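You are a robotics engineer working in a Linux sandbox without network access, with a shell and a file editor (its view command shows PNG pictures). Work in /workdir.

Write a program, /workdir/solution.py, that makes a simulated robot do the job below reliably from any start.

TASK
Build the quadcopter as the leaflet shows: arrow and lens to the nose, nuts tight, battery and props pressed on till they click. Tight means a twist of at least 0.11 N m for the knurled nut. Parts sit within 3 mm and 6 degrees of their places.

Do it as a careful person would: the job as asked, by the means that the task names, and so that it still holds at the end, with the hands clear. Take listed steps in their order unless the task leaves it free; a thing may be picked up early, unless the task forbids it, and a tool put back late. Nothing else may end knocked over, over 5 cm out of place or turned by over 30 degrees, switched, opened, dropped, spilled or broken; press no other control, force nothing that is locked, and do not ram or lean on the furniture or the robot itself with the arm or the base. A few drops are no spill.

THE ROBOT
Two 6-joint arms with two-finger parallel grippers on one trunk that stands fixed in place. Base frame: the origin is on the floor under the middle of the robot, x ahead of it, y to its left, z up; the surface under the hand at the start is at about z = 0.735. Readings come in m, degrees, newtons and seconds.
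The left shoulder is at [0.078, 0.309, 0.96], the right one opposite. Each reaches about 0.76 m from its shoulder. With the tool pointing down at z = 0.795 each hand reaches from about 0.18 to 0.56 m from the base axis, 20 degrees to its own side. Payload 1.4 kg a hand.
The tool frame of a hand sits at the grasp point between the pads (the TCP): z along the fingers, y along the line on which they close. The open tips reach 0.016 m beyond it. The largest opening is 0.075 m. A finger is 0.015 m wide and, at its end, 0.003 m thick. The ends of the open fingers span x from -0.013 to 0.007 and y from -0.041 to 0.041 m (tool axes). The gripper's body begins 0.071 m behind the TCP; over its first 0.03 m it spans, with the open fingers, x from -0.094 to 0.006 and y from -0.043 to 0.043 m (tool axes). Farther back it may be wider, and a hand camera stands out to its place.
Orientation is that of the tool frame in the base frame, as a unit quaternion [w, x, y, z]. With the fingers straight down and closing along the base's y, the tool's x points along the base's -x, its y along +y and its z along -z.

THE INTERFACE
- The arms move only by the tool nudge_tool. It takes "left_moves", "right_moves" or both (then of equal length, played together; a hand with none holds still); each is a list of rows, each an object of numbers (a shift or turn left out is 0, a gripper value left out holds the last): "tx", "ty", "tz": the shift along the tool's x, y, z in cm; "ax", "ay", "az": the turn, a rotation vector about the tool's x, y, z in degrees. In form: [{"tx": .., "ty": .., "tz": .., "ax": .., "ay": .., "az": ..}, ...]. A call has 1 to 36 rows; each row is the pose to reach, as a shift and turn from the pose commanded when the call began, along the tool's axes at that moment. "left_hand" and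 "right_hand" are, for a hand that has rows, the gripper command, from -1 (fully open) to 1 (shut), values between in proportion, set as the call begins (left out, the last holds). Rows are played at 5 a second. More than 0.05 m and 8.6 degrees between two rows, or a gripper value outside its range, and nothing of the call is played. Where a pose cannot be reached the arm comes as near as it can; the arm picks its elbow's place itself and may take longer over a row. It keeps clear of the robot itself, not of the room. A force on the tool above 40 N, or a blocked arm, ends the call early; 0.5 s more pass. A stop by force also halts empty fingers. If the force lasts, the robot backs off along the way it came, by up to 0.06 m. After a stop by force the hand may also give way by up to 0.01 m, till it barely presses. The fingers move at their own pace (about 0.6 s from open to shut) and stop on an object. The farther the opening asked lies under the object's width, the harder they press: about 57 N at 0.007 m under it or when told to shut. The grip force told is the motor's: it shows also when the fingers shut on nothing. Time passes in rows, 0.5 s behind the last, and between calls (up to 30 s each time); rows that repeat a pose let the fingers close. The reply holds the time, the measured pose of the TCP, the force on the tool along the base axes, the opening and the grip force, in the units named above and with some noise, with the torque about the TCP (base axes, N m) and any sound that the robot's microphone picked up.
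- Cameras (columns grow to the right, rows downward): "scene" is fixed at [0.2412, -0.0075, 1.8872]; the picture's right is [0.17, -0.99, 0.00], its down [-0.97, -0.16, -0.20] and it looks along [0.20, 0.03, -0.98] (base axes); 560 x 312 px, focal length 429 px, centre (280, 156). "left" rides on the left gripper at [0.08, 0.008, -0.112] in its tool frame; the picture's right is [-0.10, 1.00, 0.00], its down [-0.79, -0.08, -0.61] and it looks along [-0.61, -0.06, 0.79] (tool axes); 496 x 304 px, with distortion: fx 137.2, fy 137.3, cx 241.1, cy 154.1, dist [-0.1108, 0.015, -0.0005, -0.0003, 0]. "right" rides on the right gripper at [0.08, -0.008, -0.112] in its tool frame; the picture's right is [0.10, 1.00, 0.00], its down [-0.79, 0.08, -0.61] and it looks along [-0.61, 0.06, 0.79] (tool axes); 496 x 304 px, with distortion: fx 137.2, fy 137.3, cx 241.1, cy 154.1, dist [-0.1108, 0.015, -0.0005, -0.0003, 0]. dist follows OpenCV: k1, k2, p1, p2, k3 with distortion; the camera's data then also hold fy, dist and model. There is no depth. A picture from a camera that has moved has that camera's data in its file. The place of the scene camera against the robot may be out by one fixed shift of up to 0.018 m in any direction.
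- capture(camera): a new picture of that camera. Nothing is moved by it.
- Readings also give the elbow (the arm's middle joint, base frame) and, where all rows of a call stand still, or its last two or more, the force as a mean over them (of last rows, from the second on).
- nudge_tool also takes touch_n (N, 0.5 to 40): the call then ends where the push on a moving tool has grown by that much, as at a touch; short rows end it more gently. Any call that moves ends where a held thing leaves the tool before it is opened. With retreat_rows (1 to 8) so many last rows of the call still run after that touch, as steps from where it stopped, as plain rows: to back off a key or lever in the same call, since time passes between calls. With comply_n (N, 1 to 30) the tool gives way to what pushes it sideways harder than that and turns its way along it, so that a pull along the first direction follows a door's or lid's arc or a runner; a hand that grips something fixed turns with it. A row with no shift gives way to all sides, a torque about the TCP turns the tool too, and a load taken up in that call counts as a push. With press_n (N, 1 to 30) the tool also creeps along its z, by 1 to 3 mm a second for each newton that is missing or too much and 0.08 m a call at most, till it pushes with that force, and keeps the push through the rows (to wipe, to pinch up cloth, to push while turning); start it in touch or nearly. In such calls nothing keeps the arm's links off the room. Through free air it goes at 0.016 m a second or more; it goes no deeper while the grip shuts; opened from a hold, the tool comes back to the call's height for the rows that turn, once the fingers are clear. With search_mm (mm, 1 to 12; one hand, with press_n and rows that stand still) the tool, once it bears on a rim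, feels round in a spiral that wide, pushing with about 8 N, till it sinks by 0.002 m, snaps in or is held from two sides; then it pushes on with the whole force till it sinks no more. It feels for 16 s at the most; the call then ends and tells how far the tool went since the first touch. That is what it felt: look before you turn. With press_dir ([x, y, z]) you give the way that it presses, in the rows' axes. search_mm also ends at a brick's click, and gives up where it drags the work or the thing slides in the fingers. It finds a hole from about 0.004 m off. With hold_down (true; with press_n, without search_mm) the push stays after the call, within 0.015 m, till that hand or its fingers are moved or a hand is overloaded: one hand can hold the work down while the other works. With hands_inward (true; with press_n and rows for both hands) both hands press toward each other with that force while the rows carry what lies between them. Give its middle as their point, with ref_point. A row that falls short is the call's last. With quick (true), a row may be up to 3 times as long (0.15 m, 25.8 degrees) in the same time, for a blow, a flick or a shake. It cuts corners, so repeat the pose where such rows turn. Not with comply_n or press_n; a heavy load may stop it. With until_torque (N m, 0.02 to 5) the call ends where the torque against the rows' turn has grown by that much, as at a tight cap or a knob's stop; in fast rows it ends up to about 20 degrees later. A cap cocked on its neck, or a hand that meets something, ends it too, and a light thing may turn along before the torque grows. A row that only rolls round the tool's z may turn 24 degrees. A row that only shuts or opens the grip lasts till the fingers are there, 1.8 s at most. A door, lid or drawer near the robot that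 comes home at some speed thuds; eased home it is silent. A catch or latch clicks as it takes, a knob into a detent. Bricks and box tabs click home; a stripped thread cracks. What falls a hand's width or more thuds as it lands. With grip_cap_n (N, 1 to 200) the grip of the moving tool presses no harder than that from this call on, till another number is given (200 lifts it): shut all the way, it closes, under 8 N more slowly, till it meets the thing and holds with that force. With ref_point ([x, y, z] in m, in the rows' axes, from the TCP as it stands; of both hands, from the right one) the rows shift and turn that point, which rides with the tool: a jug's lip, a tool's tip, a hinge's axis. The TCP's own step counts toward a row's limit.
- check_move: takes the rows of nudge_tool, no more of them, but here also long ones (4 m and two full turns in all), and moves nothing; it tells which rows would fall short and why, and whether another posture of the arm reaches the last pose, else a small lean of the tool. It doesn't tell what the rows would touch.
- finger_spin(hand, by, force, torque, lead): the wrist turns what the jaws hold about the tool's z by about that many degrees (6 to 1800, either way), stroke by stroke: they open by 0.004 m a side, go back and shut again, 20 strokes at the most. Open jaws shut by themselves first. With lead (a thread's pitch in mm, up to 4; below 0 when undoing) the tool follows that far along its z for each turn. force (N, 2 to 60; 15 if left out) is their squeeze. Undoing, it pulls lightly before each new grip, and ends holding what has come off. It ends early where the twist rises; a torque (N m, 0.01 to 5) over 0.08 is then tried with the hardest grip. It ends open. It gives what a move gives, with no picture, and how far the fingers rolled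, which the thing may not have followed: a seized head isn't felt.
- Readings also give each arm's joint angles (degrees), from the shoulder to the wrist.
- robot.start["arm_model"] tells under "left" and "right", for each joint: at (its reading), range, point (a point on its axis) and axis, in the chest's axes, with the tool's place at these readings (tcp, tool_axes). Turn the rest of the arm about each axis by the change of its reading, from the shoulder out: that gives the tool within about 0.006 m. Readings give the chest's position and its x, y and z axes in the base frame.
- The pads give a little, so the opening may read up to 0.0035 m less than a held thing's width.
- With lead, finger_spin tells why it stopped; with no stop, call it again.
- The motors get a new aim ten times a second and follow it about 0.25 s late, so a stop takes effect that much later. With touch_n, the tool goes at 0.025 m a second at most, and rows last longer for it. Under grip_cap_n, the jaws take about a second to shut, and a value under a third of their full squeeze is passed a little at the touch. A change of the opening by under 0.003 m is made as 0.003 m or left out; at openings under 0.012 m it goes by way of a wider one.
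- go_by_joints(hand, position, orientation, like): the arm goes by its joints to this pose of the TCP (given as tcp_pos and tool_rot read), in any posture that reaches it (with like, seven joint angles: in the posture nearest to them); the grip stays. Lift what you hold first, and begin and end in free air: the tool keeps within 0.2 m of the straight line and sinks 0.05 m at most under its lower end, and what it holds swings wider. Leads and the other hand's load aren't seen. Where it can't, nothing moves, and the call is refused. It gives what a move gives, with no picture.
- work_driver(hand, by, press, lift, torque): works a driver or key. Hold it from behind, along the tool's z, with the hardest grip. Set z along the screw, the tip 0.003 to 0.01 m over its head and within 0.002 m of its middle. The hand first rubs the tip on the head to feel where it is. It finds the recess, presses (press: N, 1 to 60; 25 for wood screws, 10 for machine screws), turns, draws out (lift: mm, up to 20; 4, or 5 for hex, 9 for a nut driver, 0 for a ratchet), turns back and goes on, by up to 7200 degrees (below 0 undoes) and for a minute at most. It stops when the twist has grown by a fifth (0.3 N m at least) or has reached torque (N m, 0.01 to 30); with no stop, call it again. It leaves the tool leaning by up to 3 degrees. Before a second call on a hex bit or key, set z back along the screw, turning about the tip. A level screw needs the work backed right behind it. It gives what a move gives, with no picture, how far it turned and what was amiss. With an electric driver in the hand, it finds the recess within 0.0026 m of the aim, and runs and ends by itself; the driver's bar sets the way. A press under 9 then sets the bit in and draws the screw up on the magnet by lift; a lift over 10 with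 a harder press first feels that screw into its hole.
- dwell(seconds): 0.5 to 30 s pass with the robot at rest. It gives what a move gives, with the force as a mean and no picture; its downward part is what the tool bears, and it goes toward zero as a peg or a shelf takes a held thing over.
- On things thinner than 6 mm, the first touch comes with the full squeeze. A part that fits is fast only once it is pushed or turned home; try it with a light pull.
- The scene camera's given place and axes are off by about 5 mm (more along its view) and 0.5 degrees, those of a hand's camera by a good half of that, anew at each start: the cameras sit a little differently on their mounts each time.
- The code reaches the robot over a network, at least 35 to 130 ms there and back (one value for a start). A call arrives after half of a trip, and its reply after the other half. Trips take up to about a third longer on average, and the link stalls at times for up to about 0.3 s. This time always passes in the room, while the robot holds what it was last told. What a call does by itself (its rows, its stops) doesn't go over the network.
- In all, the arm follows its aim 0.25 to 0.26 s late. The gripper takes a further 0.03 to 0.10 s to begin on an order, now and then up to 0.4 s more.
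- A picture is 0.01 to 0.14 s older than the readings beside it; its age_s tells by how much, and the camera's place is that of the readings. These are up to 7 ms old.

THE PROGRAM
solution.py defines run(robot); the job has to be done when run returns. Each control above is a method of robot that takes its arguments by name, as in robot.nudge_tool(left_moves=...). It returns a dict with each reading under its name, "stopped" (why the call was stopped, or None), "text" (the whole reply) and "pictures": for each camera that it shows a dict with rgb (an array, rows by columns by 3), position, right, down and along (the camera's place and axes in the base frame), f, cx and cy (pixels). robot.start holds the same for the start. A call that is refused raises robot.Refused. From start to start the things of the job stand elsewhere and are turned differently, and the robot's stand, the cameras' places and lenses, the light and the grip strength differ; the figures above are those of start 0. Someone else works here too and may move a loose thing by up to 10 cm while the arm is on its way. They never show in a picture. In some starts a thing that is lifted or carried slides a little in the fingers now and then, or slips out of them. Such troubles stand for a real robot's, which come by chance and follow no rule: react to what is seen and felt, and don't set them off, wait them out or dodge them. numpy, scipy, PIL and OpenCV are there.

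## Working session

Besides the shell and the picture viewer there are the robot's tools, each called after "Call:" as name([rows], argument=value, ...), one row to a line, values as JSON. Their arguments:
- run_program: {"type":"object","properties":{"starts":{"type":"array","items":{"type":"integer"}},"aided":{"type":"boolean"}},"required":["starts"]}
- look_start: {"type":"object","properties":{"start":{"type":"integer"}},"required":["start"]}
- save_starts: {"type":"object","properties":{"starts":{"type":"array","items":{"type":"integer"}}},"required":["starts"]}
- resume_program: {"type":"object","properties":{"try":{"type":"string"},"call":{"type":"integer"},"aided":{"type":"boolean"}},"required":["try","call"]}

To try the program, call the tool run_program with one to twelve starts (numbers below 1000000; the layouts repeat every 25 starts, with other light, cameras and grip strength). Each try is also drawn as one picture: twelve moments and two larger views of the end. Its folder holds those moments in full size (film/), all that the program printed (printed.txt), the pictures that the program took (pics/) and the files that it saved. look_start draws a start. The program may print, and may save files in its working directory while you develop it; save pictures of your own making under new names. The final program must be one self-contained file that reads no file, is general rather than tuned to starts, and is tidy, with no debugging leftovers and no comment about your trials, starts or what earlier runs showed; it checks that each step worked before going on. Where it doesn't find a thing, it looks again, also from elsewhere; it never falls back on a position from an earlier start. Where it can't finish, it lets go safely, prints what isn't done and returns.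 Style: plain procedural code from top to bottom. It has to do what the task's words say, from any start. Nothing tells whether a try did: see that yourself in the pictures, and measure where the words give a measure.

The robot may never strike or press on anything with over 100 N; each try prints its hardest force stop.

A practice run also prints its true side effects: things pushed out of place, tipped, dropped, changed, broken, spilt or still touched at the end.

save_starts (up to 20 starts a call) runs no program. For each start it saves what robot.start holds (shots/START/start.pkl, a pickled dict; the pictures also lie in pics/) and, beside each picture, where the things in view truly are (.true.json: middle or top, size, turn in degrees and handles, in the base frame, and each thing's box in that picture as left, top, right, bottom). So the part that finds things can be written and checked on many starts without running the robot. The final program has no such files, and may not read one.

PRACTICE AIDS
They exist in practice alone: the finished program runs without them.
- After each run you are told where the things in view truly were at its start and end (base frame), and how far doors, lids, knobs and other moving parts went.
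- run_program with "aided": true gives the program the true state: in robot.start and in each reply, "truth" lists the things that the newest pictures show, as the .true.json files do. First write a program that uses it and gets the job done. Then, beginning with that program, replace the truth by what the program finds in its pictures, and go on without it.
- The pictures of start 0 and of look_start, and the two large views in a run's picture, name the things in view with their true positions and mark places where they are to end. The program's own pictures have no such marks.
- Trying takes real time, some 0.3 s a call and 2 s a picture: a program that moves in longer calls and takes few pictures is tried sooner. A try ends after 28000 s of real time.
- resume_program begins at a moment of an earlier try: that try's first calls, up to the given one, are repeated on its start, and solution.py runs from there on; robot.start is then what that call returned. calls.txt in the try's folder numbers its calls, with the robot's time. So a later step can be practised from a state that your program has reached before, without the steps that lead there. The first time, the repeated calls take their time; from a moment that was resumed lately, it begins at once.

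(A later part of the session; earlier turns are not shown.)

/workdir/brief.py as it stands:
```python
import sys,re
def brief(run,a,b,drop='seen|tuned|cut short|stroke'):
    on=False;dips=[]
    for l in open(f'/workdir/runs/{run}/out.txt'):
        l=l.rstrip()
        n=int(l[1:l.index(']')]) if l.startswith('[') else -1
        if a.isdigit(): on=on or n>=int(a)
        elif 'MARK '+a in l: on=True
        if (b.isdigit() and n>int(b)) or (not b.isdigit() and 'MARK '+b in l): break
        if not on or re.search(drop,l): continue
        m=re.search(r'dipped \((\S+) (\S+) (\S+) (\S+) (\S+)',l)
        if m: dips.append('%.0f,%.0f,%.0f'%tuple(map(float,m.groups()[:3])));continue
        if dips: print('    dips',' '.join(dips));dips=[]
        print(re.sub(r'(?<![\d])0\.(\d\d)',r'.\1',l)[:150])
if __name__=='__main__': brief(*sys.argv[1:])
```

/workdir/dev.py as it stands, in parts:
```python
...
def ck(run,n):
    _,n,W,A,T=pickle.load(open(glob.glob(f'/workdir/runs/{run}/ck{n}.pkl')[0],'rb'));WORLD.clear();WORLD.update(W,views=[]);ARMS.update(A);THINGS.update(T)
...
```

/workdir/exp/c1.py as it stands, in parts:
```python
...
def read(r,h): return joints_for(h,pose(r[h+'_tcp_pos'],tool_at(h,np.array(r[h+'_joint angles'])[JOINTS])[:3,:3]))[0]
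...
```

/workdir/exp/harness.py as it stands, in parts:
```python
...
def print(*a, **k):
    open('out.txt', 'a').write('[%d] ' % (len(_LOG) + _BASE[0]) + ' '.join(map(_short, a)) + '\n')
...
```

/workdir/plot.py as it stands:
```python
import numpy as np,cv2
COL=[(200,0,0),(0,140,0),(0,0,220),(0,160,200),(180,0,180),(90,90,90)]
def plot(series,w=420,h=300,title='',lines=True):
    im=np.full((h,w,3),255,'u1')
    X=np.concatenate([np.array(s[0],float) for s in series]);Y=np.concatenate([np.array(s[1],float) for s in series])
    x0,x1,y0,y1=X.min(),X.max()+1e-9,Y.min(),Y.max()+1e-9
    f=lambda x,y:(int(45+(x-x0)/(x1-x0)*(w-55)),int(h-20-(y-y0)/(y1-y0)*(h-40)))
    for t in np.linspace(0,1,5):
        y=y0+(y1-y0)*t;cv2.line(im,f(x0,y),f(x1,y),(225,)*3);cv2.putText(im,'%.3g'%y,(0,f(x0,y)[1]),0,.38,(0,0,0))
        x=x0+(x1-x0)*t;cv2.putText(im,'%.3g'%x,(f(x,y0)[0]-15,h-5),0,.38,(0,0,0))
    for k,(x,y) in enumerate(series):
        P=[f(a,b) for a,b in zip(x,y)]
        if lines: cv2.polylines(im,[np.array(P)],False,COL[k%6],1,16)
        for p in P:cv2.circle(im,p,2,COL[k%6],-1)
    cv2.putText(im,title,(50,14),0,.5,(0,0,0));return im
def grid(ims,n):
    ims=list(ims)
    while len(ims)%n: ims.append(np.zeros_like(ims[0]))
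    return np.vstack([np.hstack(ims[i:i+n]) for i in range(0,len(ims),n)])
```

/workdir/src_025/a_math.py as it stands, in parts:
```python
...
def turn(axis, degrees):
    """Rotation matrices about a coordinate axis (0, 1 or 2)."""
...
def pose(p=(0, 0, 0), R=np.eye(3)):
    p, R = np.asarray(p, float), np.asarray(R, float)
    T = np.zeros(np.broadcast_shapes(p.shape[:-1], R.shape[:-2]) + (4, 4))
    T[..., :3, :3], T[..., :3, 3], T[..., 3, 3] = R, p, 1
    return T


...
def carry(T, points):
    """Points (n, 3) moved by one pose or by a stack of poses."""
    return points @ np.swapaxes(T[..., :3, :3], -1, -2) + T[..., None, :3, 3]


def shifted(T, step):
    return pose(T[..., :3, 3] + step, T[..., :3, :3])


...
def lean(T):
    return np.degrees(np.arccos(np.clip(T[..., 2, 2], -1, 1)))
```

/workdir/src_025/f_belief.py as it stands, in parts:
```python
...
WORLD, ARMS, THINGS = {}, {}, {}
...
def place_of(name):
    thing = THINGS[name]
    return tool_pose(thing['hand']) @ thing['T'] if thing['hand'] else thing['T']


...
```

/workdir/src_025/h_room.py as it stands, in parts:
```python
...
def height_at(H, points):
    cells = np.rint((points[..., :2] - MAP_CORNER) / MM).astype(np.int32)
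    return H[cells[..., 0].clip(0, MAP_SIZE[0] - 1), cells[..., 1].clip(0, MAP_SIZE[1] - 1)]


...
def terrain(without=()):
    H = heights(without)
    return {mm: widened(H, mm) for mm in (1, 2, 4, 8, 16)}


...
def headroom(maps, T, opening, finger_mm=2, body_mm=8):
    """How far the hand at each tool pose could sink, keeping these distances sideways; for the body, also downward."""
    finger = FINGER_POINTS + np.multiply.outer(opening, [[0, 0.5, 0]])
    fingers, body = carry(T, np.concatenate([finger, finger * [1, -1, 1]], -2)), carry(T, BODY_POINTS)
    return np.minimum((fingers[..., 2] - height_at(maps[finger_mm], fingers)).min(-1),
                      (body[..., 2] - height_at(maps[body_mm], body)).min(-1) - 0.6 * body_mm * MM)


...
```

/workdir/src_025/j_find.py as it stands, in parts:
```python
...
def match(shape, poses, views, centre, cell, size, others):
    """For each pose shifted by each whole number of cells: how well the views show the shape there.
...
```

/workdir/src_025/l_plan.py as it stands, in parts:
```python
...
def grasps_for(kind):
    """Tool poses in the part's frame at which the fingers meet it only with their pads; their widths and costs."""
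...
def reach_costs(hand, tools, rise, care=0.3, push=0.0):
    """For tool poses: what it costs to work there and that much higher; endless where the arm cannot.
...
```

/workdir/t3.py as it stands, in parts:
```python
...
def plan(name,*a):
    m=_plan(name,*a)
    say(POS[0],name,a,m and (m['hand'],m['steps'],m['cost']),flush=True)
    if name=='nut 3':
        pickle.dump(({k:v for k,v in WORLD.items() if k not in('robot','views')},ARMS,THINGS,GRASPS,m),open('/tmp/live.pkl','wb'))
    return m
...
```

View /workdir/v/a.png

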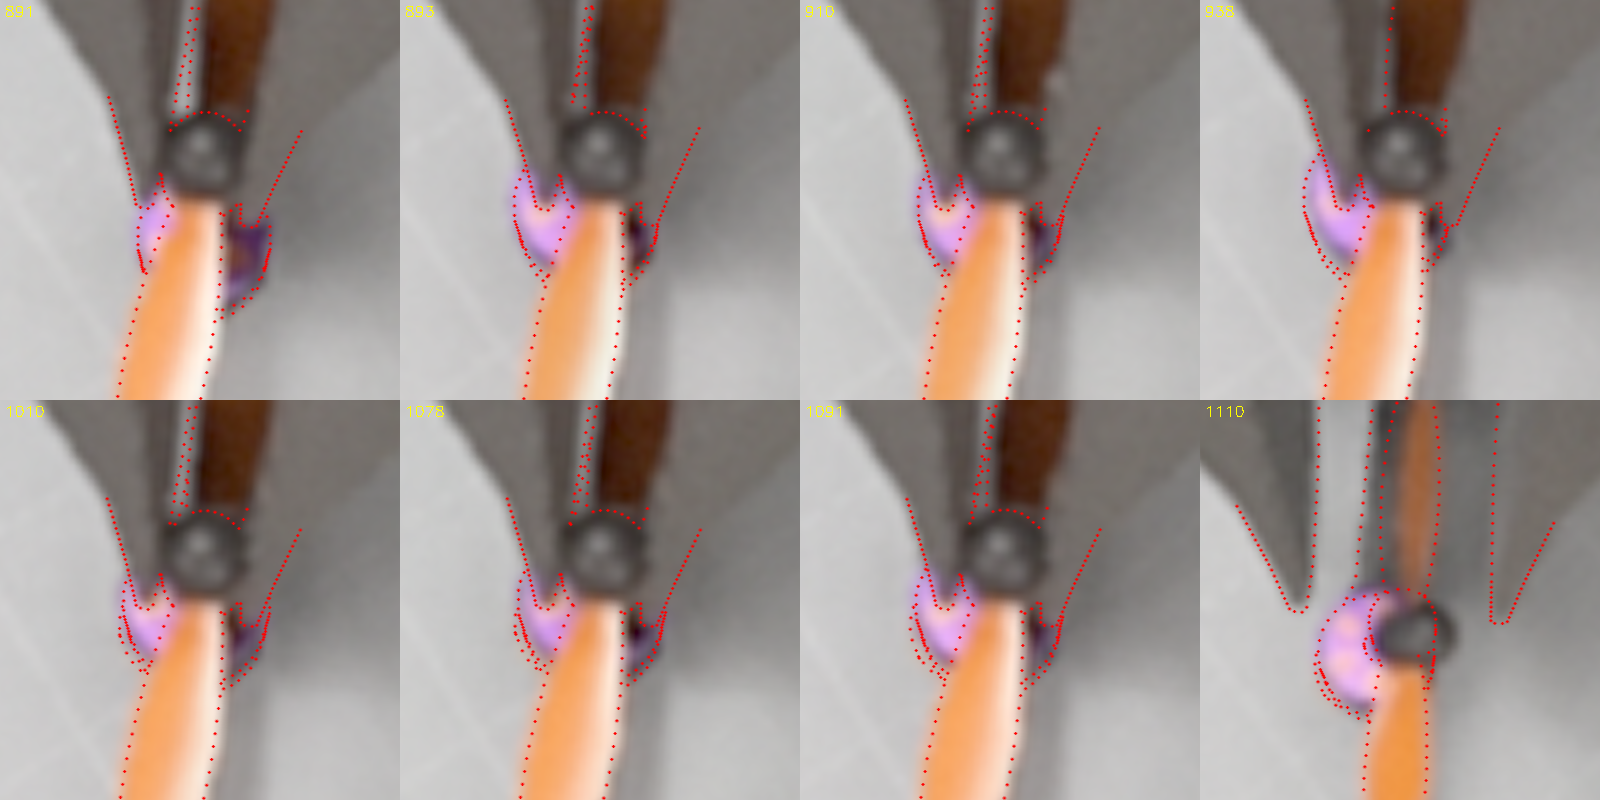

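```bash
cd /workdir; cat > props.py <<'E'
import sys,re,glob
for d in sorted(sum((glob.glob(f'runs/{a}') for a in sys.argv[1:]),[])):
    cur=None;rows=[]
    for l in open(d+'/out.txt'):
        m=re.search(r'MARK (.*) t=',l)
        if m: cur=[m.group(1),'',None] if 'prop' in m.group(1) else None;cur and rows.append(cur)
        if not cur: continue
        if 'PLAN' in l: cur[1]+=' '+re.sub(r'.*prop \d (.)\w+ (\(.*\)|False) \d+ \S+ \S+ \S+ (\S+).*',r'\1\2t\3',l.strip())+':'
        if ' over ' in l: cur[2]=re.findall(r'\(([^()]*)\)',l)[-1]
        if ' seen' in l: cur[1]+='|'
        if 'dipped' in l: cur[1]+='d'
        if ' rub' in l: cur[1]+='r'
        if 'pressed' in l: cur[1]+='P'
        if ' square' in l: cur[1]+='s'
    for r in rows: print(d[5:],r[0][0]+r[0][-1],'q',r[2],re.sub(r'r+',lambda m:'r%d'%len(m.group()),re.sub('ss+',lambda m:'s%d'%len(m.group()),r[1])))
E
python3 props.py '025*' | cut -c1-220
```

```text
025_start118 g1 q 28 56 59 33 88 -0.78  r1Falset46: l(95 95)t30:|ddr1|ddr9Ps13
025_start118 o1 q 15.3 51 68 38 96 14.4  r1Falset36: r1(95 -95)t25:|dPPPs9
025_start118 g2 q 25 35 95 51 89 -20  r1Falset41: r1(-95 -95)t0.07:|dPPPs16
025_start118 o2 q 41 44 79 51 89 -2.0  r1Falset4.0: r1Falset55: r1Falset56: l(-95 95)t5.1:|ddPPs13
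025_start119 g1 q 27 60 60 16.3 96 6.4  r1Falset0.99: lFalset40: l(95 95)t45:|dPPs11
025_start119 o1 q 14.4 59 55 37 97 16.8  r1Falset4.0: lFalset55: r1(95 -95)t30:|ddP
025_start119 g2 q 22 40 86 50 89 -19.6  r1Falset59: r1(-95 -95)t5.0:|dP
025_start119 o2 q 37 51 66 54 88 -7.2  r1Falset55: l(-95 95)t10.1:|ddr2PPPs16
025_start122 g1 q 14.7 54 62 42 94 6.5  lFalset40: lFalset40: r1Falset40: l(95 95)t25:|ddPPPs11
025_start122 o1 q 29 59 53 35 86 -3.0  r1Falset44: r1Falset44: r1(95 -95)t30:|ddr1|ddPPPs13
025_start122 g2 q 42 46 75 52 88 -3.8  r1Falset51: r1Falset51: r1Falset0.99: r1Falset36: r1Falset40: r1Falset26: r1(-95 -95)t5.0:|ddr2PPPs27
025_start122 o2 q 24 35 95 53 90 -25  r1Falset0.99: r1Falset41: l(-95 95)t0.52:|ddr2PPPs10
025_start124 g1 q 25 54 61 37 95 9.4  r1Falset0.00: l(95 95)t25:|ddr2|ddr9PPPs4
025_start124 o1 q 29 63 47 63 103 -109  r1(95 -95)t15.0:|ddr7|ddr17|ddr11|ddr1|ddr22|ddr6|ddr10|ddr14|ddr1|dPPPPP r1(95 -95)t25: r1Falset50: lFalset50:
025_start125 g1 q 22 60 53 30 89 2.8  lFalset40: l(95 95)t35:|ddr22|ddr6PPs13
025_start125 o1 q 18.9 56 62 24 89 -2.0  r1Falset60: r1(95 -95)t35:|dPPPs15
025_start125 g2 q 28 42 82 49 87 -23  r1(-95 -95)t5.1:|ddr1PPs15
025_start125 o2 q 32 46 75 52 87 -13.1  r1Falset55: l(-95 95)t5.1:|dP
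025_start128 g1 q 12.0 58 59 21 90 -8.4  r1Falset59: l(95 95)t40:|ddr9|ddPPs19
025_start128 o1 q 26 67 49 14.7 95 7.4  r1(95 -95)t50:|ddr1|ddr6PPs18
025_start128 g2 q 34 49 69 42 85 -8.8  r1(-95 -95)t20:|ddr5PP
025_start128 o2 q 17.4 45 77 48 86 -40  r1Falset5.0: l(-95 95)t10.0:|ddPPPs20
025_start129 g1 q 16.1 61 57 16.7 90 -0.21  r1Falset0.00: l(95 95)t45:|ddr5P
025_start129 o1 q 21 68 46 23 94 7.2  r1Falset53: r1Falset53: r1Falset55: r1(95 -95)t46:|ddPP
025_start129 g2 q 28 50 68 50 84 -14.9  r1Falset36: r1(-95 -95)t15.3:|ddr1|ddr8P
025_start129 o2 q 22 50 68 53 84 -35  r1Falset45: l(-95 95)t11.0:|ddr7|dd|ddr8|ddPPPPP l(-95 95)t6.2: l(-95 95)t11.1:|ddr8|dd|ddr6|dd|ddPPPPP l(-95 95)t6.2:
025_start131 g1 q 26 60 56 23 85 -1.0  l(95 95)t40:|ddr8|ddPs7
025_start131 o1 q 14.0 56 60 32 96 14.1  r1(95 -95)t30:|ddPs22
025_start131 g2 q 22 41 85 53 89 -20  r1Falset59: r1Falset4.0: lFalset40: r1(-95 -95)t0.06:|ddr6PPPPs25
025_start131 o2 q 37 47 73 49 88 -6.3  r1Falset40: l(-95 95)t10.3:|ddr3PPs8
025_start132 g1 q 26 56 62 30 81 -10.8  r1(95 95)t35:|ddr2PPPs29
025_start132 o1 q 9.3 55 59 49 98 28  r1Falset9.0: r1Falset46: r1(95 -95)t20.0:|ddPPPs26
025_start132 g2 q 12.9 27 107 43 88 -18.2  r1Falset46: r1Falset24: r1Falset48: r1Falset49: r1(-95 -95)t5.1:|ddr9|ddr7|ddr15|ddr13|ddr8|ddr11|ddPPs18
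025_start132 o2 q 33 42 82 59 91 80  r1Falset52: r1Falset9.0: lFalset36: r1(-95 95)t0.25:|dPPs17
025_start142 g1 q 22 66 49 20 94 3.3  r1Falset45: l(95 95)t45:|ddr5|ddPPs9
025_start142 o1 q 16.5 65 47 28 89 -0.92  r1(95 -95)t40:|dPPP
025_start142 g2 q 23 48 72 50 84 -26  r1Falset36: r1(-95 -95)t10.1:|ddr4PPs16
025_start142 o2 q 29 47 72 45 88 -16.4  r1Falset50: r1Falset61: l(-95 95)t15.0:|ddr3PPP
```

```bash
cd /workdir && for r in runs/025*; do echo $r; grep "SQUARE\|MARK check\|held thing" $r/out.txt | sed -E 's/ prop / /; s/SQUARE //; s/green /g/; s/orange /o/; s/ room.*//; s/ frame /@/; s/MARK check.*/CHECK/; s/TEXT.*/LEFT/; s/\[[0-9]+\] //' | tr '\n' ';'; echo; done; cat /tmp/t3.out | tail -2
```

```text
runs/025_start118
LEFT;cut short: stopped in row 9 (right hand): the held thing left the tool; the commanded pose is now the measured one;g1 -3.7@-1.4;g1 -2.2@-2.1;g1 -1.8@-2.0;g1 -1.8@-1.8;o1 -1.8@-1.8;o1 -1.4@-2.5;g2 -2.8@-2.2;g2 -1.8@-2.4;g2 -1.6@-2.3;g2 -0.89@-2.1;o2 -4.7@-1.6;o2 -3.0@-1.6;o2 -3.0@-1.6;o2 -2.8@-1.6;CHECK;g1 -1.9@-1.9;g2 -0.60@-2.0;o1 0.07@-2.0;
runs/025_start119
g1 2.2@-2.2;g1 0.62@-0.43;o1 -1.4@-0.11;g2 -0.84@-0.13;o2 -3.3@-0.21;o2 -2.4@-2.0;o2 -1.8@-1.9;o2 -2.0@-1.9;CHECK;g1 1.9@-2.1;g2 -1.2@-2.1;o1 -1.6@-2.0;
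runs/025_start122
LEFT;cut short: stopped in row 5 (left hand): the held thing left the tool; the commanded pose is now the measured one;g1 2.1@-2.1;g1 1.2@0.14;o1 -4.7@-0.13;o1 -1.5@-1.7;LEFT;cut short: stopped in row 18 (right hand): the held thing left the tool; the commanded pose is now the measured one;g2 -4.9@1.1;g2 -3.4@-1.3;g2 -4.3@0.22;g2 -3.2@-1.8;o2 -2.5@-1.7;o2 -1.4@-2.1;CHECK;g1 1.9@-2.4;g2 -3.9@-2.3;g2 -3.1@-1.8;g2 -2.8@-1.8;g2 -2.7@-1.8;o1 -2.7@-2.0;o1 -1.4@-2.3;
runs/025_start123
LEFT;cut short: stopped in row 5 (right hand): the held thing left the tool; the commanded pose is now the measured one;
runs/025_start124
g1 -2.6@-0.61;g1 -1.1@-0.18;
runs/025_start125
g1 2.8@-1.8;g1 0.78@1.2;o1 -3.2@0.56;LEFT;cut short: stopped in row 4 (right hand): the held thing left the tool; the commanded pose is now the measured one;o1 -0.96@-0.25;g2 -3.3@-0.30;g2 -2.2@-0.90;g2 -2.1@-1.0;g2 -2.2@-1.0;o2 -1.0@-0.65;CHECK;g1 2.3@-0.76;g1 0.38@0.43;g2 -3.8@0.51;g2 -1.9@-0.85;o1 -0.83@-0.84;
runs/025_start128
LEFT;cut short: stopped in row 10 (left hand): the held thing left the tool; the commanded pose is now the measured one;g1 -6.0@-2.5;g1 -2.7@-2.1;g1 -2.5@-2.0;g1 -2.4@-1.9;o1 -5.6@-2.6;o1 -5.2@-2.4;o1 -0.68@-1.3;g2 1.0@-1.4;o2 4.8@-1.5;o2 1.9@1.8;o2 1.5@1.2;o2 1.2@0.77;CHECK;g1 -5.2@0.94;g1 -1.6@-0.98;g2 -0.27@-1.00;o1 -3.6@-1.1;o1 -0.22@-1.8;
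runs/025_start129
g1 0.87@-2.0;o1 -0.38@-1.4;g2 -1.0@-1.1;
runs/025_start131
g1 -2.2@-2.4;g1 -1.2@-2.4;o1 -4.8@-2.2;o1 -2.8@-2.4;o1 -1.0@-2.5;g2 -3.9@-0.40;g2 -2.1@-1.8;g2 -2.1@-2.0;g2 -1.6@-2.2;o2 -2.2@-1.7;o2 -1.9@-1.3;o2 -1.7@-1.2;o2 -1.7@-1.2;CHECK;g1 -0.63@-1.4;g2 -1.8@-1.2;o1 0.23@-1.3;
runs/025_start132
g1 -3.8@-2.1;g1 -2.6@-2.3;LEFT;cut short: stopped in row 1 (right hand): the held thing left the tool; the commanded pose is now the measured one;g1 -1.7@-2.4;g1 -1.5@-2.3;o1 -3.5@-2.3;o1 -2.8@-2.7;o1 -1.5@-2.7;o1 -1.2@-2.5;LEFT;cut short: stopped in row 5 (right hand): the held thing left the tool; the commanded pose is now the measured one;g2 -4.9@1.7;g2 -1.9@-1.5;g2 -1.4@-1.3;o2 -5.3@-1.2;o2 -3.4@-1.7;o2 -3.0@-1.6;o2 -2.5@-1.7;CHECK;g1 -1.1@-1.9;g2 -2.3@-1.8;g2 -0.91@-1.5;o1 1.1@-1.8;
runs/025_start142
LEFT;cut short: stopped in row 5 (right hand): the held thing left the tool; the commanded pose is now the measured one;g1 1.9@-1.7;g1 0.68@-0.22;o1 1.4@0.07;g2 -3.9@0.13;g2 -2.6@-1.3;g2 -2.3@-1.5;g2 -2.3@-1.4;o2 -1.1@-1.4;CHECK;g1 1.8@-1.5;g2 -2.7@-1.5;g2 -2.2@-1.8;g2 -2.0@-1.6;o1 2.2@-1.7;o1 1.2@-0.46;
runs/025_start145

152 arm 4 (False,) ('right', 1, np.float64(1.2070102021098137))
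diverged at 175: nudge_tool logged, go_by_joints asked
```

```bash
cd /workdir && python3 brief.py 025_start128 "orange prop 2" 2000 'tuned|cut short|stroke|    rub' | cut -c1-170 | head -90
```

```text
[1123] MARK orange prop 2 t=2803 real=7688
[1123] PLAN orange prop 2 right False 2 2.5 14.4 4.7 5.0
[1125] there? 94 .90 .61 ((.61 .38 (.63 .72)))
[1128] down (-1.2 -.21 -.43 -.03 .46 -.18) (-.40 .30 .09) (8.2 33 115 33 83 -81)
[1132] lifted (95 .86 2.7) 13.9 (1.5 1.1)
[1137] there? 96 .97 .69 ((.68 .41 (.13 .39)))
[1137] PLAN orange prop 2 left (-95 95) 1 1.3 14.4 10.0 10.0
[1141] there? 95 .93 .63 ((.63 .37 (.36 180)))
[1144] down (-1.2 2.3 .30 .36 .21 -.16) (-.60 -.20 -.31) (47 53 76 44 82 -62)
[1148] lifted (92 .91 .33) 13.9 (1.8 .59)
[1150] over (88 .91 .68) (565 .86 4.2) (6.8 4.2 25 -.07 -.63 -.04) (17.4 45 77 48 86 -40)
[1152]  seen (91 .77 .66) (488 .86 3.6) (.00 .00)
    dips -1,-0,-2 -1,-0,-6
[1157]    down (-.40 -.10 1.0 -.25 .08 .17) (.43 .59 4.5)
[1158]   pressed 16 16 (-.41 .16 .92 -.35 .11 .15) (-.54 -.50 2.3) 13.9
[1159]   pressed 24 24 (-.42 -.94 1.0 -.36 .12 .15) (-.20 .90 .40) 13.9
[1160] TEXT heard: snap
[1160]   pressed 31 31 (-.27 -.01 -.28 -.20 .28 .26) (-1.1 -.90 2.3) 13.9
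[1164] seated? 95 .86 (.35 .11 -.08 -.27 -.38 -.19)
[1168] SQUARE orange prop 2 4.8 frame -1.5 room 25
[1171] down (-1.3 1.9 -3.2 .06 .31 -.04) (-.29 .20 -.40) (18.0 47 81 43 86 -39)
[1172] down (-1.8 -.13 -.77 -.01 .38 .25) (.20 -.00 .20) (17.8 47 81 42 86 -39)
[1175]   square orange prop 2 5.3 frame -1.5 force .50 (-88 100 46)
[1178]   square orange prop 2 5.6 frame -1.3 force 1.2 (-88 99 46)
[1181]   square orange prop 2 6.0 frame -.96 force 1.9 (-88 99 46)
[1184]   square orange prop 2 6.3 frame -.68 force 2.6 (-89 99 46)
[1187]   square orange prop 2 6.3 frame .06 force 2.6 (-90 98 46)
[1190]   square orange prop 2 5.7 frame .64 force 2.6 (-92 97 47)
[1193]   square orange prop 2 5.3 frame .86 force 2.6 (-93 96 47)
[1196]   square orange prop 2 4.8 frame .86 force 3.3 (-93 96 47)
[1199]   square orange prop 2 3.9 frame 1.3 force 3.3 (-94 95 47)
[1202]   square orange prop 2 2.9 frame 1.6 force 3.3 (-95 93 47)
[1205]   square orange prop 2 1.9 frame 1.8 force 3.3 (-96 92 47)
[1208]   square orange prop 2 1.0 frame 1.6 force 4.0 (-97 92 47)
[1211]   square orange prop 2 .56 frame 1.4 force 4.7 (-97 92 47)
[1217] SQUARE orange prop 2 1.9 frame 1.8 room 2.3
[1220] down (-2.2 .54 -2.0 .13 .51 -.05) (.89 -.61 .61) (19.1 46 83 41 87 -33)
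[1221] down (-1.2 -.35 -1.5 .07 .32 -.05) (-.51 -.70 .29) (19.1 46 83 41 87 -33)
[1224]   square orange prop 2 1.5 frame 1.3 force .50 (-95 92 47)
[1227]   square orange prop 2 1.1 frame 1.1 force 1.2 (-95 93 47)
[1230]   square orange prop 2 .85 frame 1.0 force 1.9 (-95 92 47)
[1236] SQUARE orange prop 2 1.5 frame 1.2 room 5.2
[1239] down (-1.1 .31 -1.3 .14 .17 -.20) (1.5 -.71 .32) (18.9 46 82 41 87 -34)
[1242]   square orange prop 2 1.2 frame .87 force .50 (-94 93 46)
[1245]   square orange prop 2 1.2 frame .75 force 1.2 (-94 93 46)
[1248]   square orange prop 2 1.0 frame .69 force 1.9 (-94 93 46)
[1251]   square orange prop 2 .67 frame .66 force 2.6 (-94 93 46)
[1257] SQUARE orange prop 2 1.2 frame .77 room 28
[1258] MARK check t=3028 real=8080
[1262] SQUARE green prop 1 -5.2 frame .94 room 2.6
[1265] down (-1.2 .54 -1.4 .07 .21 -.09) (-2.6 .71 .76) (10.9 61 62 15.9 85 -13.4)
[1268]   square green prop 1 -5.3 frame .85 force .50 (84 102 45)
[1271]   square green prop 1 -5.4 frame .78 force 1.2 (85 101 45)
[1274]   square green prop 1 -5.4 frame .82 force 1.9 (85 101 45)
[1277]   square green prop 1 -5.2 frame .80 force 2.6 (85 101 45)
[1280]   square green prop 1 -4.7 frame .26 force 2.6 (87 99 45)
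[1283]   square green prop 1 -3.9 frame -.29 force 2.6 (89 98 45)
[1286]   square green prop 1 -3.3 frame -.33 force 2.6 (89 97 45)
[1289]   square green prop 1 -2.6 frame -.35 force 2.6 (90 97 46)
[1292]   square green prop 1 -2.1 frame -.40 force 2.6 (90 97 46)
[1295]   square green prop 1 -1.7 frame -.39 force 3.3 (90 97 46)
[1298]   square green prop 1 -1.5 frame -.38 force 4.0 (91 97 46)
[1301]   square green prop 1 -.97 frame -.68 force 4.0 (91 96 46)
[1307] SQUARE green prop 1 -1.6 frame -.98 room 20
[1313] SQUARE green prop 2 -.27 frame -1.00 room 24
[1317] SQUARE orange prop 1 -3.6 frame -1.1 room 19.0
[1320] down (-1.1 .06 -.34 -.18 -.12 .24) (-1.8 -.79 -.63) (26 73 45 14.6 98 10.1)
[1323]   square orange prop 1 -2.9 frame -.57 force .50 (88 -96 43)
[1326]   square orange prop 1 -2.6 frame -.56 force 1.2 (87 -97 42)
[1329]   square orange prop 1 -2.1 frame -.77 force 1.2 (87 -97 42)
[1332]   square orange prop 1 -1.8 frame -.71 force 1.9 (86 -98 42)
[1335]   square orange prop 1 -1.7 frame -.94 force 1.9 (86 -98 42)
[1338]   square orange prop 1 -1.5 frame -1.2 force 1.9 (85 -99 42)
[1341]   square orange prop 1 -1.4 frame -1.2 force 2.6 (85 -99 42)
[1344]   square orange prop 1 -1.5 frame -1.3 force 3.3 (84 -99 42)
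[1347]   square orange prop 1 -1.3 frame -1.3 force 4.0 (84 -99 42)
[1350]   square orange prop 1 -1.1 frame -1.4 force 4.7 (84 -100 42)
[1353]   square orange prop 1 -.64 frame -1.4 force 5.4 (83 -100 42)
[1359] SQUARE orange prop 1 -.22 frame -1.8 room .87
[1360] MARK end t=3173 real=8367
[1362] The quadcopter is built.
[1362] real 8370 s cpu 176 s
```

```bash
cd /workdir && cat > t2.py <<'E'
exec(open('dev.py').read())
ck('025_start119',472)
n='nut 3';G,w,c=grasps_for('nut');maps=terrain([n]);T0=place_of(n)
for dx in (0,-.3,-1,-2,-3):
  for flip in (0,1):
    T=shifted(T0,np.array([dx*1e-3,0,0]))
    if flip: T=T@pose((0,0,.012),turn(0,180))
    r=reach_costs('left',T@G,.02);ok=np.isfinite(r)
    h=headroom(maps,T@G[ok],w[ok]+.004,1);i=np.argsort(-h)[:4]
    print(dx,flip,h[i]*1e3,180-lean(T@G[ok][i]),w[ok][i])
print(height_at(maps[1],np.array([[x*1e-3,-.1028,0] for x in range(-220,-208)])))
print(carry(T0,np.array([[0,0,0],[0,0,.012]]))*1e3)
E
python3 t2.py; grep -n "'bare'" src/*.py | cut -c1-140
```

```text
0 0 [-10.47 -10.55 -10.64 -10.71] [13.67 18.67 23.67 10.41] [0.01 0.01 0.01 0.02]
0 1 [-0.27 -0.29 -3.34 -3.9 ] [ 6.    6.   19.24 18.67] [0.02 0.02 0.02 0.02]
-0.3 0 [-10.47 -10.55 -10.64 -10.72] [13.67 18.67 23.67 10.41] [0.01 0.01 0.01 0.02]
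-0.3 1 [-0.27 -0.29 -3.34 -3.9 ] [ 6.    6.   19.24 18.67] [0.02 0.02 0.02 0.02]
-1 0 [-10.47 -10.55 -10.64 -10.72] [13.67 18.67 23.67 10.41] [0.01 0.01 0.01 0.02]
-1 1 [-0.27 -0.29 -2.95 -3.34] [ 6.    6.   18.67 19.24] [0.02 0.02 0.02 0.02]
-2 0 [-0.3  -5.66 -7.03 -7.94] [ 6.   33.95 48.83 48.67] [0.02 0.02 0.02 0.02]
-2 1 [-0.29 -2.95 -3.36 -3.39] [ 6.   18.67 19.24 19.37] [0.02 0.02 0.02 0.02]
-3 0 [-0.3  -5.66 -6.76 -7.03] [ 6.   33.95 48.67 48.83] [0.02 0.02 0.02 0.02]
-3 1 [-0.29 -2.95 -3.36 -3.39] [ 6.   18.67 19.24 19.37] [0.02 0.02 0.02 0.02]
[-0.01 -0.01 -0.01 -0.01 -0.01 -0.01  0.    0.    0.    0.    0.    0.  ]
[[-226.73 -102.8    -3.99]
 [-214.73 -102.77   -4.04]]
src/h_room.py:38:    if 'bare' not in WORLD:
src/h_room.py:39:        WORLD['bare'] = bare_heights()
src/h_room.py:40:    H = WORLD['bare'].copy()
src/j_find.py:159:        WORLD['bare'] = np.full(MAP_SIZE, 0.07, np.float32)
src/j_find.py:162:            del WORLD['bare']
```

```bash
cd /workdir && cat src/a_math.py src/f_belief.py
```

```text
import copy

import cv2
import numpy as np
from scipy import fft
from scipy.optimize import linprog
from scipy.spatial.transform import Rotation

# ---------------------------------------------------------------- poses

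MM = 0.001
UP = np.array([0.0, 0.0, 1.0])


def unit(v):
    v = np.asarray(v, float)
    return v / (np.linalg.norm(v, axis=-1, keepdims=True) + 1e-12)


def turn(axis, degrees):
    """Rotation matrices about a coordinate axis (0, 1 or 2)."""
    a = np.radians(np.asarray(degrees, float))
    R = np.zeros(a.shape + (3, 3))
    i, j = (axis + 1) % 3, (axis + 2) % 3
    R[..., axis, axis] = 1
    R[..., i, i] = R[..., j, j] = np.cos(a)
    R[..., j, i] = np.sin(a)
    R[..., i, j] = -np.sin(a)
    return R


def pose(p=(0, 0, 0), R=np.eye(3)):
    p, R = np.asarray(p, float), np.asarray(R, float)
    T = np.zeros(np.broadcast_shapes(p.shape[:-1], R.shape[:-2]) + (4, 4))
    T[..., :3, :3], T[..., :3, 3], T[..., 3, 3] = R, p, 1
    return T


def inverse(T):
    R = np.swapaxes(T[..., :3, :3], -1, -2)
    return pose(-(R @ T[..., :3, 3:])[..., 0], R)


def carry(T, points):
    """Points (n, 3) moved by one pose or by a stack of poses."""
    return points @ np.swapaxes(T[..., :3, :3], -1, -2) + T[..., None, :3, 3]


def shifted(T, step):
    return pose(T[..., :3, 3] + step, T[..., :3, :3])


def nudged(T, twist):
    """T shifted and turned about its own origin, both in the outer axes."""
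    return pose(T[:3, 3] + twist[:3], Rotation.from_rotvec(twist[3:]).as_matrix() @ T[:3, :3])


def twist_between(A, B):
    return np.r_[B[:3, 3] - A[:3, 3], Rotation.from_matrix(B[:3, :3] @ A[:3, :3].T).as_rotvec()]


def gap_between(A, B):
    """Distance in mm and angle in degrees."""
    twist = twist_between(A, B)
    return np.linalg.norm(twist[:3]) / MM, np.degrees(np.linalg.norm(twist[3:]))


def heading(v):
    return np.degrees(np.arctan2(v[..., 1], v[..., 0]))


def lean(T):
    return np.degrees(np.arccos(np.clip(T[..., 2, 2], -1, 1)))


# ---------------------------------------------------------------- what is believed, and how surely

# One Kalman filter holds the robot's place against the board, each arm's reading errors and every part's pose.
KIT = {'frame': 1, 'arm': 4, 'clamp': 1, 'driver': 1, 'camera': 1, 'autopilot': 1, 'deck': 1, 'nut': 4, 'battery': 1,
       'green prop': 2, 'orange prop': 2}
OFFSET, DRIFT, SAG, MOUNT, SWELL, PER_ARM = 0, 6, 12, 18, 24, 25
UNKNOWNS = 6 + 2 * PER_ARM + 6 * sum(KIT.values())
DRIFT_SPREAD = np.array([.2, .2, .2, .3, .3, .3])
WORLD, ARMS, THINGS = {}, {}, {}


def spreads(mm, degrees):
    return np.r_[np.broadcast_to(mm, 3) * MM, np.radians(np.broadcast_to(degrees, 3))]


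def begin_belief(start):
    """Sets up the filter; the board is first taken to lie straight ahead."""
    WORLD.update(stand=pose((-0.53, 0, -0.747)), board=np.eye(4), reading=start, views=[], clicks=0)
    first = [spreads((100, 100, 3), (.3, .3, 1.5))]
    for i, hand in enumerate(SIDE):
        ARMS[hand] = {'slot': 6 + PER_ARM * i, 'errors': np.zeros(PER_ARM), 'q': read_angles(hand, start),
                      'opening': start[hand + '_opening']}
        given = inverse(tool_at(hand, ARMS[hand]['q'])) @ make_view(start['pictures'][hand])['T']
        ARMS[hand].update(given_mount=given, mount=given)
        first += [[1.5, 1.5, 1.5, 2, 2.5, 4], DRIFT_SPREAD, [0, .15, .15, .6, .6, 1], spreads(3, .5), [.25]]
    THINGS.clear()
    for kind, count in KIT.items():
        for i in range(count):
            THINGS[kind if count == 1 else f'{kind} {i + 1}'] = {
                'kind': kind, 'slot': 6 + 2 * PER_ARM + 6 * len(THINGS), 'T': np.eye(4), 'hand': None,
                'known': False, 'placed': False}
    WORLD['spread'] = np.diag(np.concatenate(first + [np.zeros(6 * len(THINGS))]) ** 2)


def read_angles(hand, reading):
    turned = tool_at(hand, np.array(reading[hand + '_joint angles'])[JOINTS])[:3, :3]
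    return joints_for(hand, pose(reading[hand + '_tcp_pos'], turned))


def angle_errors(hand, q):
    e = ARMS[hand]['errors']
    return e[OFFSET:DRIFT] + e[DRIFT:SAG] + e[SAG:MOUNT] * weight_torques(hand, q)


def tool_pose(hand, q=None):
    """Where the tool truly is in the board's frame when the joints read q."""
    q = ARMS[hand]['q'] if q is None else np.asarray(q)
    return WORLD['stand'] @ tool_at(hand, q + angle_errors(hand, q.reshape(-1, 6).mean(0)))


def readings_for(hand, T):
    """What the joints read when the tool truly is at T; for a stack of poses, roughly."""
    q = joints_for(hand, inverse(WORLD['stand']) @ T)
    if q.ndim > 1:
        return q - angle_errors(hand, np.array([0, 55, 80, 20, 90, 0.0]))
    return q - angle_errors(hand, q - angle_errors(hand, q))


def place_of(name):
    thing = THINGS[name]
    return tool_pose(thing['hand']) @ thing['T'] if thing['hand'] else thing['T']


def held_by(hand):
    return next((name for name, thing in THINGS.items() if thing['hand'] == hand), None)


def lever(origin, point):
    L = np.eye(6)
    L[:3, 3:] = np.cross(np.eye(3), point - origin).T
    return L


def both(R):
    return np.kron(np.eye(2), R)


def tool_slopes(hand, point):
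    """How a point that rides with the tool shifts and turns with each unknown."""
    stand, q, slot = WORLD['stand'], ARMS[hand]['q'], ARMS[hand]['slot']
    J = both(stand[:3, :3]) @ joint_slopes(hand, q + angle_errors(hand, q), (point - stand[:3, 3]) @ stand[:3, :3])
    A = np.zeros((6, UNKNOWNS))
    A[:, :6] = lever(np.zeros(3), point)
    A[:, slot:slot + MOUNT] = np.c_[J, J, J * weight_torques(hand, q)]
    return A


def camera_slopes(hand, point):
    tool, slot = tool_pose(hand), ARMS[hand]['slot'] + MOUNT
    A = tool_slopes(hand, point)
    A[:, slot:slot + 6] = lever((tool @ ARMS[hand]['mount'])[:3, 3], point) @ both(tool[:3, :3])
    return A


def thing_slopes(name):
    hand, slot = THINGS[name]['hand'], THINGS[name]['slot']
    A = tool_slopes(hand, place_of(name)[:3, 3]) if hand else np.zeros((6, UNKNOWNS))
    A[:, slot:slot + 6] = both(tool_pose(hand)[:3, :3]) if hand else np.eye(6)
    return A


def correct(step):
    WORLD['stand'] = nudged(np.eye(4), step[:6]) @ WORLD['stand']
    for arm in ARMS.values():
        own = step[arm['slot']:arm['slot'] + PER_ARM]
        arm['errors'] = arm['errors'] + own
        arm['mount'] = nudged(arm['mount'], own[MOUNT:SWELL])
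    for thing in THINGS.values():
        thing['T'] = nudged(thing['T'], step[thing['slot']:thing['slot'] + 6])


def learn(A, surprise, spread):
    """Takes in that A times the unknowns' errors is the surprise, give or take the spread."""
    P = WORLD['spread']
    gain = np.linalg.solve(A @ P @ A.T + np.diag(np.square(spread)), A @ P).T
    P = P - gain @ A @ P
    WORLD['spread'] = (P + P.T) / 2
    correct(gain @ surprise)


def loosen(slot, spread):
    i = slot + np.arange(len(spread))
    WORLD['spread'][i, i] += np.square(spread)


def loosen_about(name, point, spread):
    """Makes a thing's pose less sure by shifts, and by turns about a point; all in the frame that it rides with."""
    slot, L = THINGS[name]['slot'], lever(point, THINGS[name]['T'][:3, 3])
    WORLD['spread'][slot:slot + 6, slot:slot + 6] += L @ np.diag(np.square(spread)) @ L.T


def loosen_together(names, point, spread):
    """Makes the poses of things that move as one less sure by shifts, and by turns about a point."""
    A = np.zeros((UNKNOWNS, 6))
    for thing in (THINGS[name] for name in names):
        A[thing['slot']:thing['slot'] + 6] = lever(point, thing['T'][:3, 3]) * spread
    WORLD['spread'] += A @ A.T


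def jostle(mm, degrees, rise=0.0):
    """All that is fitted may have shifted, turned and risen in the jig together, and each part a little on its own."""
    fitted = [name for name, thing in THINGS.items() if thing['placed']]
    loosen_together(fitted, np.zeros(3), spreads((mm, mm, rise), (rise, rise, degrees)))
    for name in fitted:
        loosen(THINGS[name]['slot'], spreads((.05, .05, .02), (.02, .02, .2)))


def put(name, T, spread):
    """Forgets all about a thing's pose and takes it to be T in the board's frame."""
    thing, P = THINGS[name], WORLD['spread']
    thing.update(T=T, hand=None, known=True, seen=True)
    P[thing['slot']:thing['slot'] + 6] = P[:, thing['slot']:thing['slot'] + 6] = 0
    loosen(thing['slot'], spread)


def hand_over(name, hand):
    """From now on the thing rides with that hand, or with none."""
    thing, T, A = THINGS[name], place_of(name), thing_slopes(name)
    if hand:
        tool = tool_pose(hand)
        T, A = inverse(tool) @ T, both(tool[:3, :3].T) @ (A - tool_slopes(hand, T[:3, 3]))
    F = np.eye(UNKNOWNS)
    F[thing['slot']:thing['slot'] + 6] = A
    WORLD['spread'] = F @ WORLD['spread'] @ F.T
    thing.update(T=T, hand=hand)


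def note_motion(hand, q):
    """Play in the gears makes the readings' errors wander as the joints turn."""
    arm = ARMS[hand]
    travel = abs(q - arm['q'])
    keep = np.exp(-(travel + 0.15 * travel.sum()) / 25)
    i = arm['slot'] + DRIFT + np.arange(6)
    WORLD['spread'][i] *= keep[:, None]
    WORLD['spread'][:, i] *= keep
    loosen(i[0], DRIFT_SPREAD * np.sqrt(1 - keep ** 2))
    arm['errors'][DRIFT:SAG] *= keep
    arm['q'] = q


def note_reading(reading):
    WORLD['reading'] = reading
    WORLD['clicks'] += any(sound in str(reading.get('heard')) for sound in ('snap', 'click'))
    for hand, arm in ARMS.items():
        note_motion(hand, read_angles(hand, reading))
        arm['opening'] = reading[hand + '_opening']
```

```bash
cd /workdir && cat > t2.py <<'E'
exec(open('dev.py').read())
import re
L=open('runs/025_start119/out.txt').read().split('\n')
for i,l in enumerate(L):
    m=re.match(r'\[(\d+)\] MARK (nut \d|battery|deck) ',l)
    if m:
        ck('025_start119',int(m.group(1)));n=m.group(2)
        mv=plan(n)
        print(L[i+1],'||',mv and (mv['hand'],mv['steps'],round(mv['cost'],2),round(180-lean(place_of(n)@mv['grasp']),1)),flush=True)
ck('025_start119',472);print({k:v for k,v in THINGS['nut 3'].items()})
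E
python3 t2.py
```

```text
[297] PLAN deck right (0.00 0.00) 1 1.5 44 30 30 || ('right', 1, np.float64(1.47), np.float64(30.1))
[321] PLAN nut 1 right (29 -29) 1 1.5 16.5 30 30 || ('right', 1, np.float64(1.47), np.float64(30.0))
[396] PLAN nut 2 right (29 29) 1 1.6 16.5 35 35 || ('right', 1, np.float64(1.6), np.float64(35.0))
[472] PLAN nut 3 left False 3 5.3 16.5 15.2 15.5 || None
[576] PLAN nut 4 right (-29 29) 1 1.4 16.5 25 25 || ('right', 1, np.float64(1.38), np.float64(25.2))
[636] PLAN battery right (0.00 0.00) 1 2.0 32 25 25 || ('right', 1, np.float64(2.02), np.float64(25.1))
{'kind': 'nut', 'slot': 128, 'T': array([[-0.  ,  0.  ,  1.  , -0.23],
       [ 0.98, -0.2 ,  0.  , -0.1 ],
       [ 0.2 ,  0.98, -0.  , -0.  ],
       [ 0.  ,  0.  ,  0.  ,  1.  ]]), 'hand': None, 'known': True, 'placed': False, 'seen': True}
```

```bash
cd /workdir && cat > t2.py <<'E'
exec(open('dev.py').read())
import re
for d in sorted(glob.glob('runs/02[2-5]*')):
    run=d[5:];L=open(d+'/out.txt').read().split('\n')
    for i,l in enumerate(L):
        m=re.match(r'\[(\d+)\] MARK (nut \d) ',l)
        if not m: continue
        try: ck(run,int(m.group(1)))
        except Exception: continue
        n=m.group(2);T=THINGS[n]['T']
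        j=next((k for k in range(i+1,len(L)) if 'MARK' in L[k]),len(L))
        downs=[re.search(r'down \(\S+ \S+ (\S+)',x).group(1) for x in L[i:j] if '   down' in x]
        strokes=[x.split()[2] for x in L[i:j] if 'stroke' in x]
        if lean(T)>20 or (downs and float(downs[-1])<2): print(run,l[:20],(T[:3,3]*1e3).round(),T[:3,2].round(1),downs,strokes[-1:],sum('PLAN' in x for x in L[i:j]))
E
python3 t2.py
```

```text
025_start119 [472] MARK nut 3 t=1 [-227. -103.   -4.] [ 1.  0. -0.] ['-0.94'] ['3306'] 5
025_start132 [495] MARK nut 3 t=1 [-191. -452.   -4.] [-0. -1.  0.] ['5.1'] ['2206'] 6
025_start142 [648] MARK nut 4 t=1 [-236. -161.   -4.] [ 1.  0. -0.] ['-0.48'] ['3407'] 4
```

```bash
cd /workdir && python3 brief.py 025_start129 "orange prop 2" 2000 'tuned|cut short|stroke|    rub' | cut -c1-150 | head -90
```

```text
[1095] MARK orange prop 2 t=2960 real=7535
[1095] PLAN orange prop 2 right False 2 3.7 14.4 44 45
[1097] there? 119 .91 .57 ((-.02 131 (26 178)))
[1100] down (-.09 -.09 .33 -.15 .16 .15) (.20 -.30 -.40) (22 33 128 -18.2 66 -22)
[1104] the frame has moved (413 .48 13.8) (432 .67 7.7) (-2.2 -1.2 3.7 -1.5 .63 -1.1)
[1104] lifted (101 .92 1.1) 13.4 (.78 1.0)
[1109] there? 67 .84 .33 ((.33 .34 (.08 180)))
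[1109] PLAN orange prop 2 left (-95 95) 1 1.4 14.4 10.0 11.0
[1113] there? 92 .81 .60 ((.60 .36 (.24 .38)))
[1116] down (-.87 -.01 -.34 -.02 .31 .26) (-.29 .51 -.10) (40 49 83 46 81 -81)
[1120] lifted (77 .87 1.1) 13.9 (1.0 .47)
[1122] over (82 .88 .77) (533 .55 2.4) (2.0 -2.9 27 -.55 -.50 -.31) (23 47 72 51 85 -27)
[1124]  seen (85 .78 .47) (444 .61 3.1) (.00 .00)
    dips -0,-1,3 -0,-1,-0
[1145] over (84 .78 5.4) (495 .58 2.1) (-4.9 -4.2 25 -.14 .40 .70) (23 47 72 52 85 -27)
[1147]  seen (87 .69 4.2) (441 .65 2.5) (-.00 .00)
    dips -4,2,-1 -4,2,-1
[1160] over (84 .79 5.1) (511 .59 2.2) (-1.4 -1.8 27 -.26 -.32 .28) (22 47 72 52 85 -28)
[1162]  seen (87 .70 5.6) (456 .63 2.9) (.00 .00)
    dips -2,1,-1 -2,0,-2
[1179] over (86 .77 6.6) (437 .67 1.7) (-7.0 1.7 14.9 .54 1.5 -.47) (22 49 71 52 85 -31)
[1181]  seen (87 .54 5.5) (446 .66 1.6) (.00 .00)
    dips -2,1,-1 -4,1,-4
[1186]    down (-3.5 1.7 2.3 .50 .74 .07) (-.44 -.29 2.3)
[1187]   pressed 16 16 (-3.5 2.0 2.4 .25 .61 .05) (.77 -.52 1.2) 13.9
[1188]   pressed 24 24 (-3.9 1.4 2.3 .17 .44 .04) (.97 -.82 .72) 13.9
[1189]   pressed 31 30 (-3.9 1.8 2.1 .18 .42 .05) (-.62 -.79 .19) 13.9
[1190]   pressed 38 30 (-3.9 1.8 1.5 .20 .53 .14) (-1.2 1.0 1.8) 13.9
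[1191] TEXT stopped in row 7 (left hand): the arm was blocked; the commanded pose is now the measured one
[1192]   pressed 44 30 (-4.9 .51 1.0 .04 .38 -.07) (-.74 .52 3.6) 13.9
[1196] seated? 93 .08 (-4.3 .90 1.5 .16 .22 -.18)
[1196] PLAN orange prop 2 left (-95 95) 1 2.4 14.4 4.1 6.2
[1198] there? 94 .08 -.14 ((-.04 126 (26 168)))
[1202] PLAN orange prop 2 left (-95 95) 1 1.9 14.4 10.0 11.1
[1204] there? 93 .89 .53 ((.53 .25 (.13 180)))
[1207] down (-1.1 1.4 .30 .08 .43 .23) (-.58 .41 -.51) (27 49 85 37 87 -21)
[1211] lifted (86 .91 1.3) 13.9 (1.7 .73)
[1213] over (85 .76 .12) (537 .58 6.1) (.43 -.47 29 -.14 -.49 2.0) (22 48 71 52 85 -30)
[1215]  seen (85 .69 .35) (477 .62 2.0) (.00 .00)
    dips 1,-1,3 1,-1,0
[1233] over (84 .79 .71) (520 .58 1.1) (-1.3 -.96 28 -.14 -.23 -.27) (22 48 71 52 85 -32)
[1235]  seen (86 .63 .75) (472 .63 2.3) (-.00 .00)
    dips -4,2,-1 -4,2,-2
[1243] over (84 .71 1.4) (526 .57 2.6) (.04 -2.4 27 -.15 -.18 -.42) (22 49 69 53 85 -33)
[1245]  seen (86 .63 .71) (479 .62 1.6) (.00 .00)
    dips -4,2,-2 -4,1,-2
[1265] over (84 .69 1.5) (531 .58 3.6) (-.55 -.43 28 -.22 -.25 1.5) (21 49 69 53 84 -33)
[1267]  seen (86 .56 1.1) (485 .63 .76) (.00 .00)
    dips -5,1,-2 -5,2,-2
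[1277] over (84 .71 2.2) (527 .58 2.2) (-.50 -2.2 25 -.15 -.04 .71) (22 50 68 53 84 -35)
[1279]  seen (85 .57 .57) (478 .63 .89) (-.00 .00)
    dips -3,2,-3 -3,3,-3
[1288]    down (-2.6 2.2 3.5 .59 .47 -.01) (-1.0 1.0 3.4)
[1289]   pressed 16 16 (-2.5 3.0 3.6 .58 .47 .09) (-.94 -.68 1.9) 13.9
[1290]   pressed 24 24 (-2.5 2.8 3.5 .58 .47 .09) (.17 .50 2.8) 13.9
[1291]   pressed 31 30 (-2.7 1.5 3.7 .52 .28 -.11) (-1.5 .63 1.9) 13.9
[1292]   pressed 38 30 (-3.0 2.2 3.1 .34 .67 .04) (.75 -.31 3.2) 13.9
[1293] TEXT stopped in row 7 (left hand): the arm was blocked; the commanded pose is now the measured one
[1294]   pressed 44 30 (-3.7 1.5 2.1 .25 .70 .03) (.66 -.21 2.4) 13.9
[1298] seated? 94 .18 (-3.5 2.1 2.5 .30 .66 -.03)
[1298] PLAN orange prop 2 left (-95 95) 1 3.0 14.4 4.4 6.2
[1300] there? 83 .17 -.11 ((.24 32 (5.4 47)))
[1401] MARK end t=3615 real=8424
[1403] Not done: orange prop 2.
[1403] real 8427 s cpu 251 s
```

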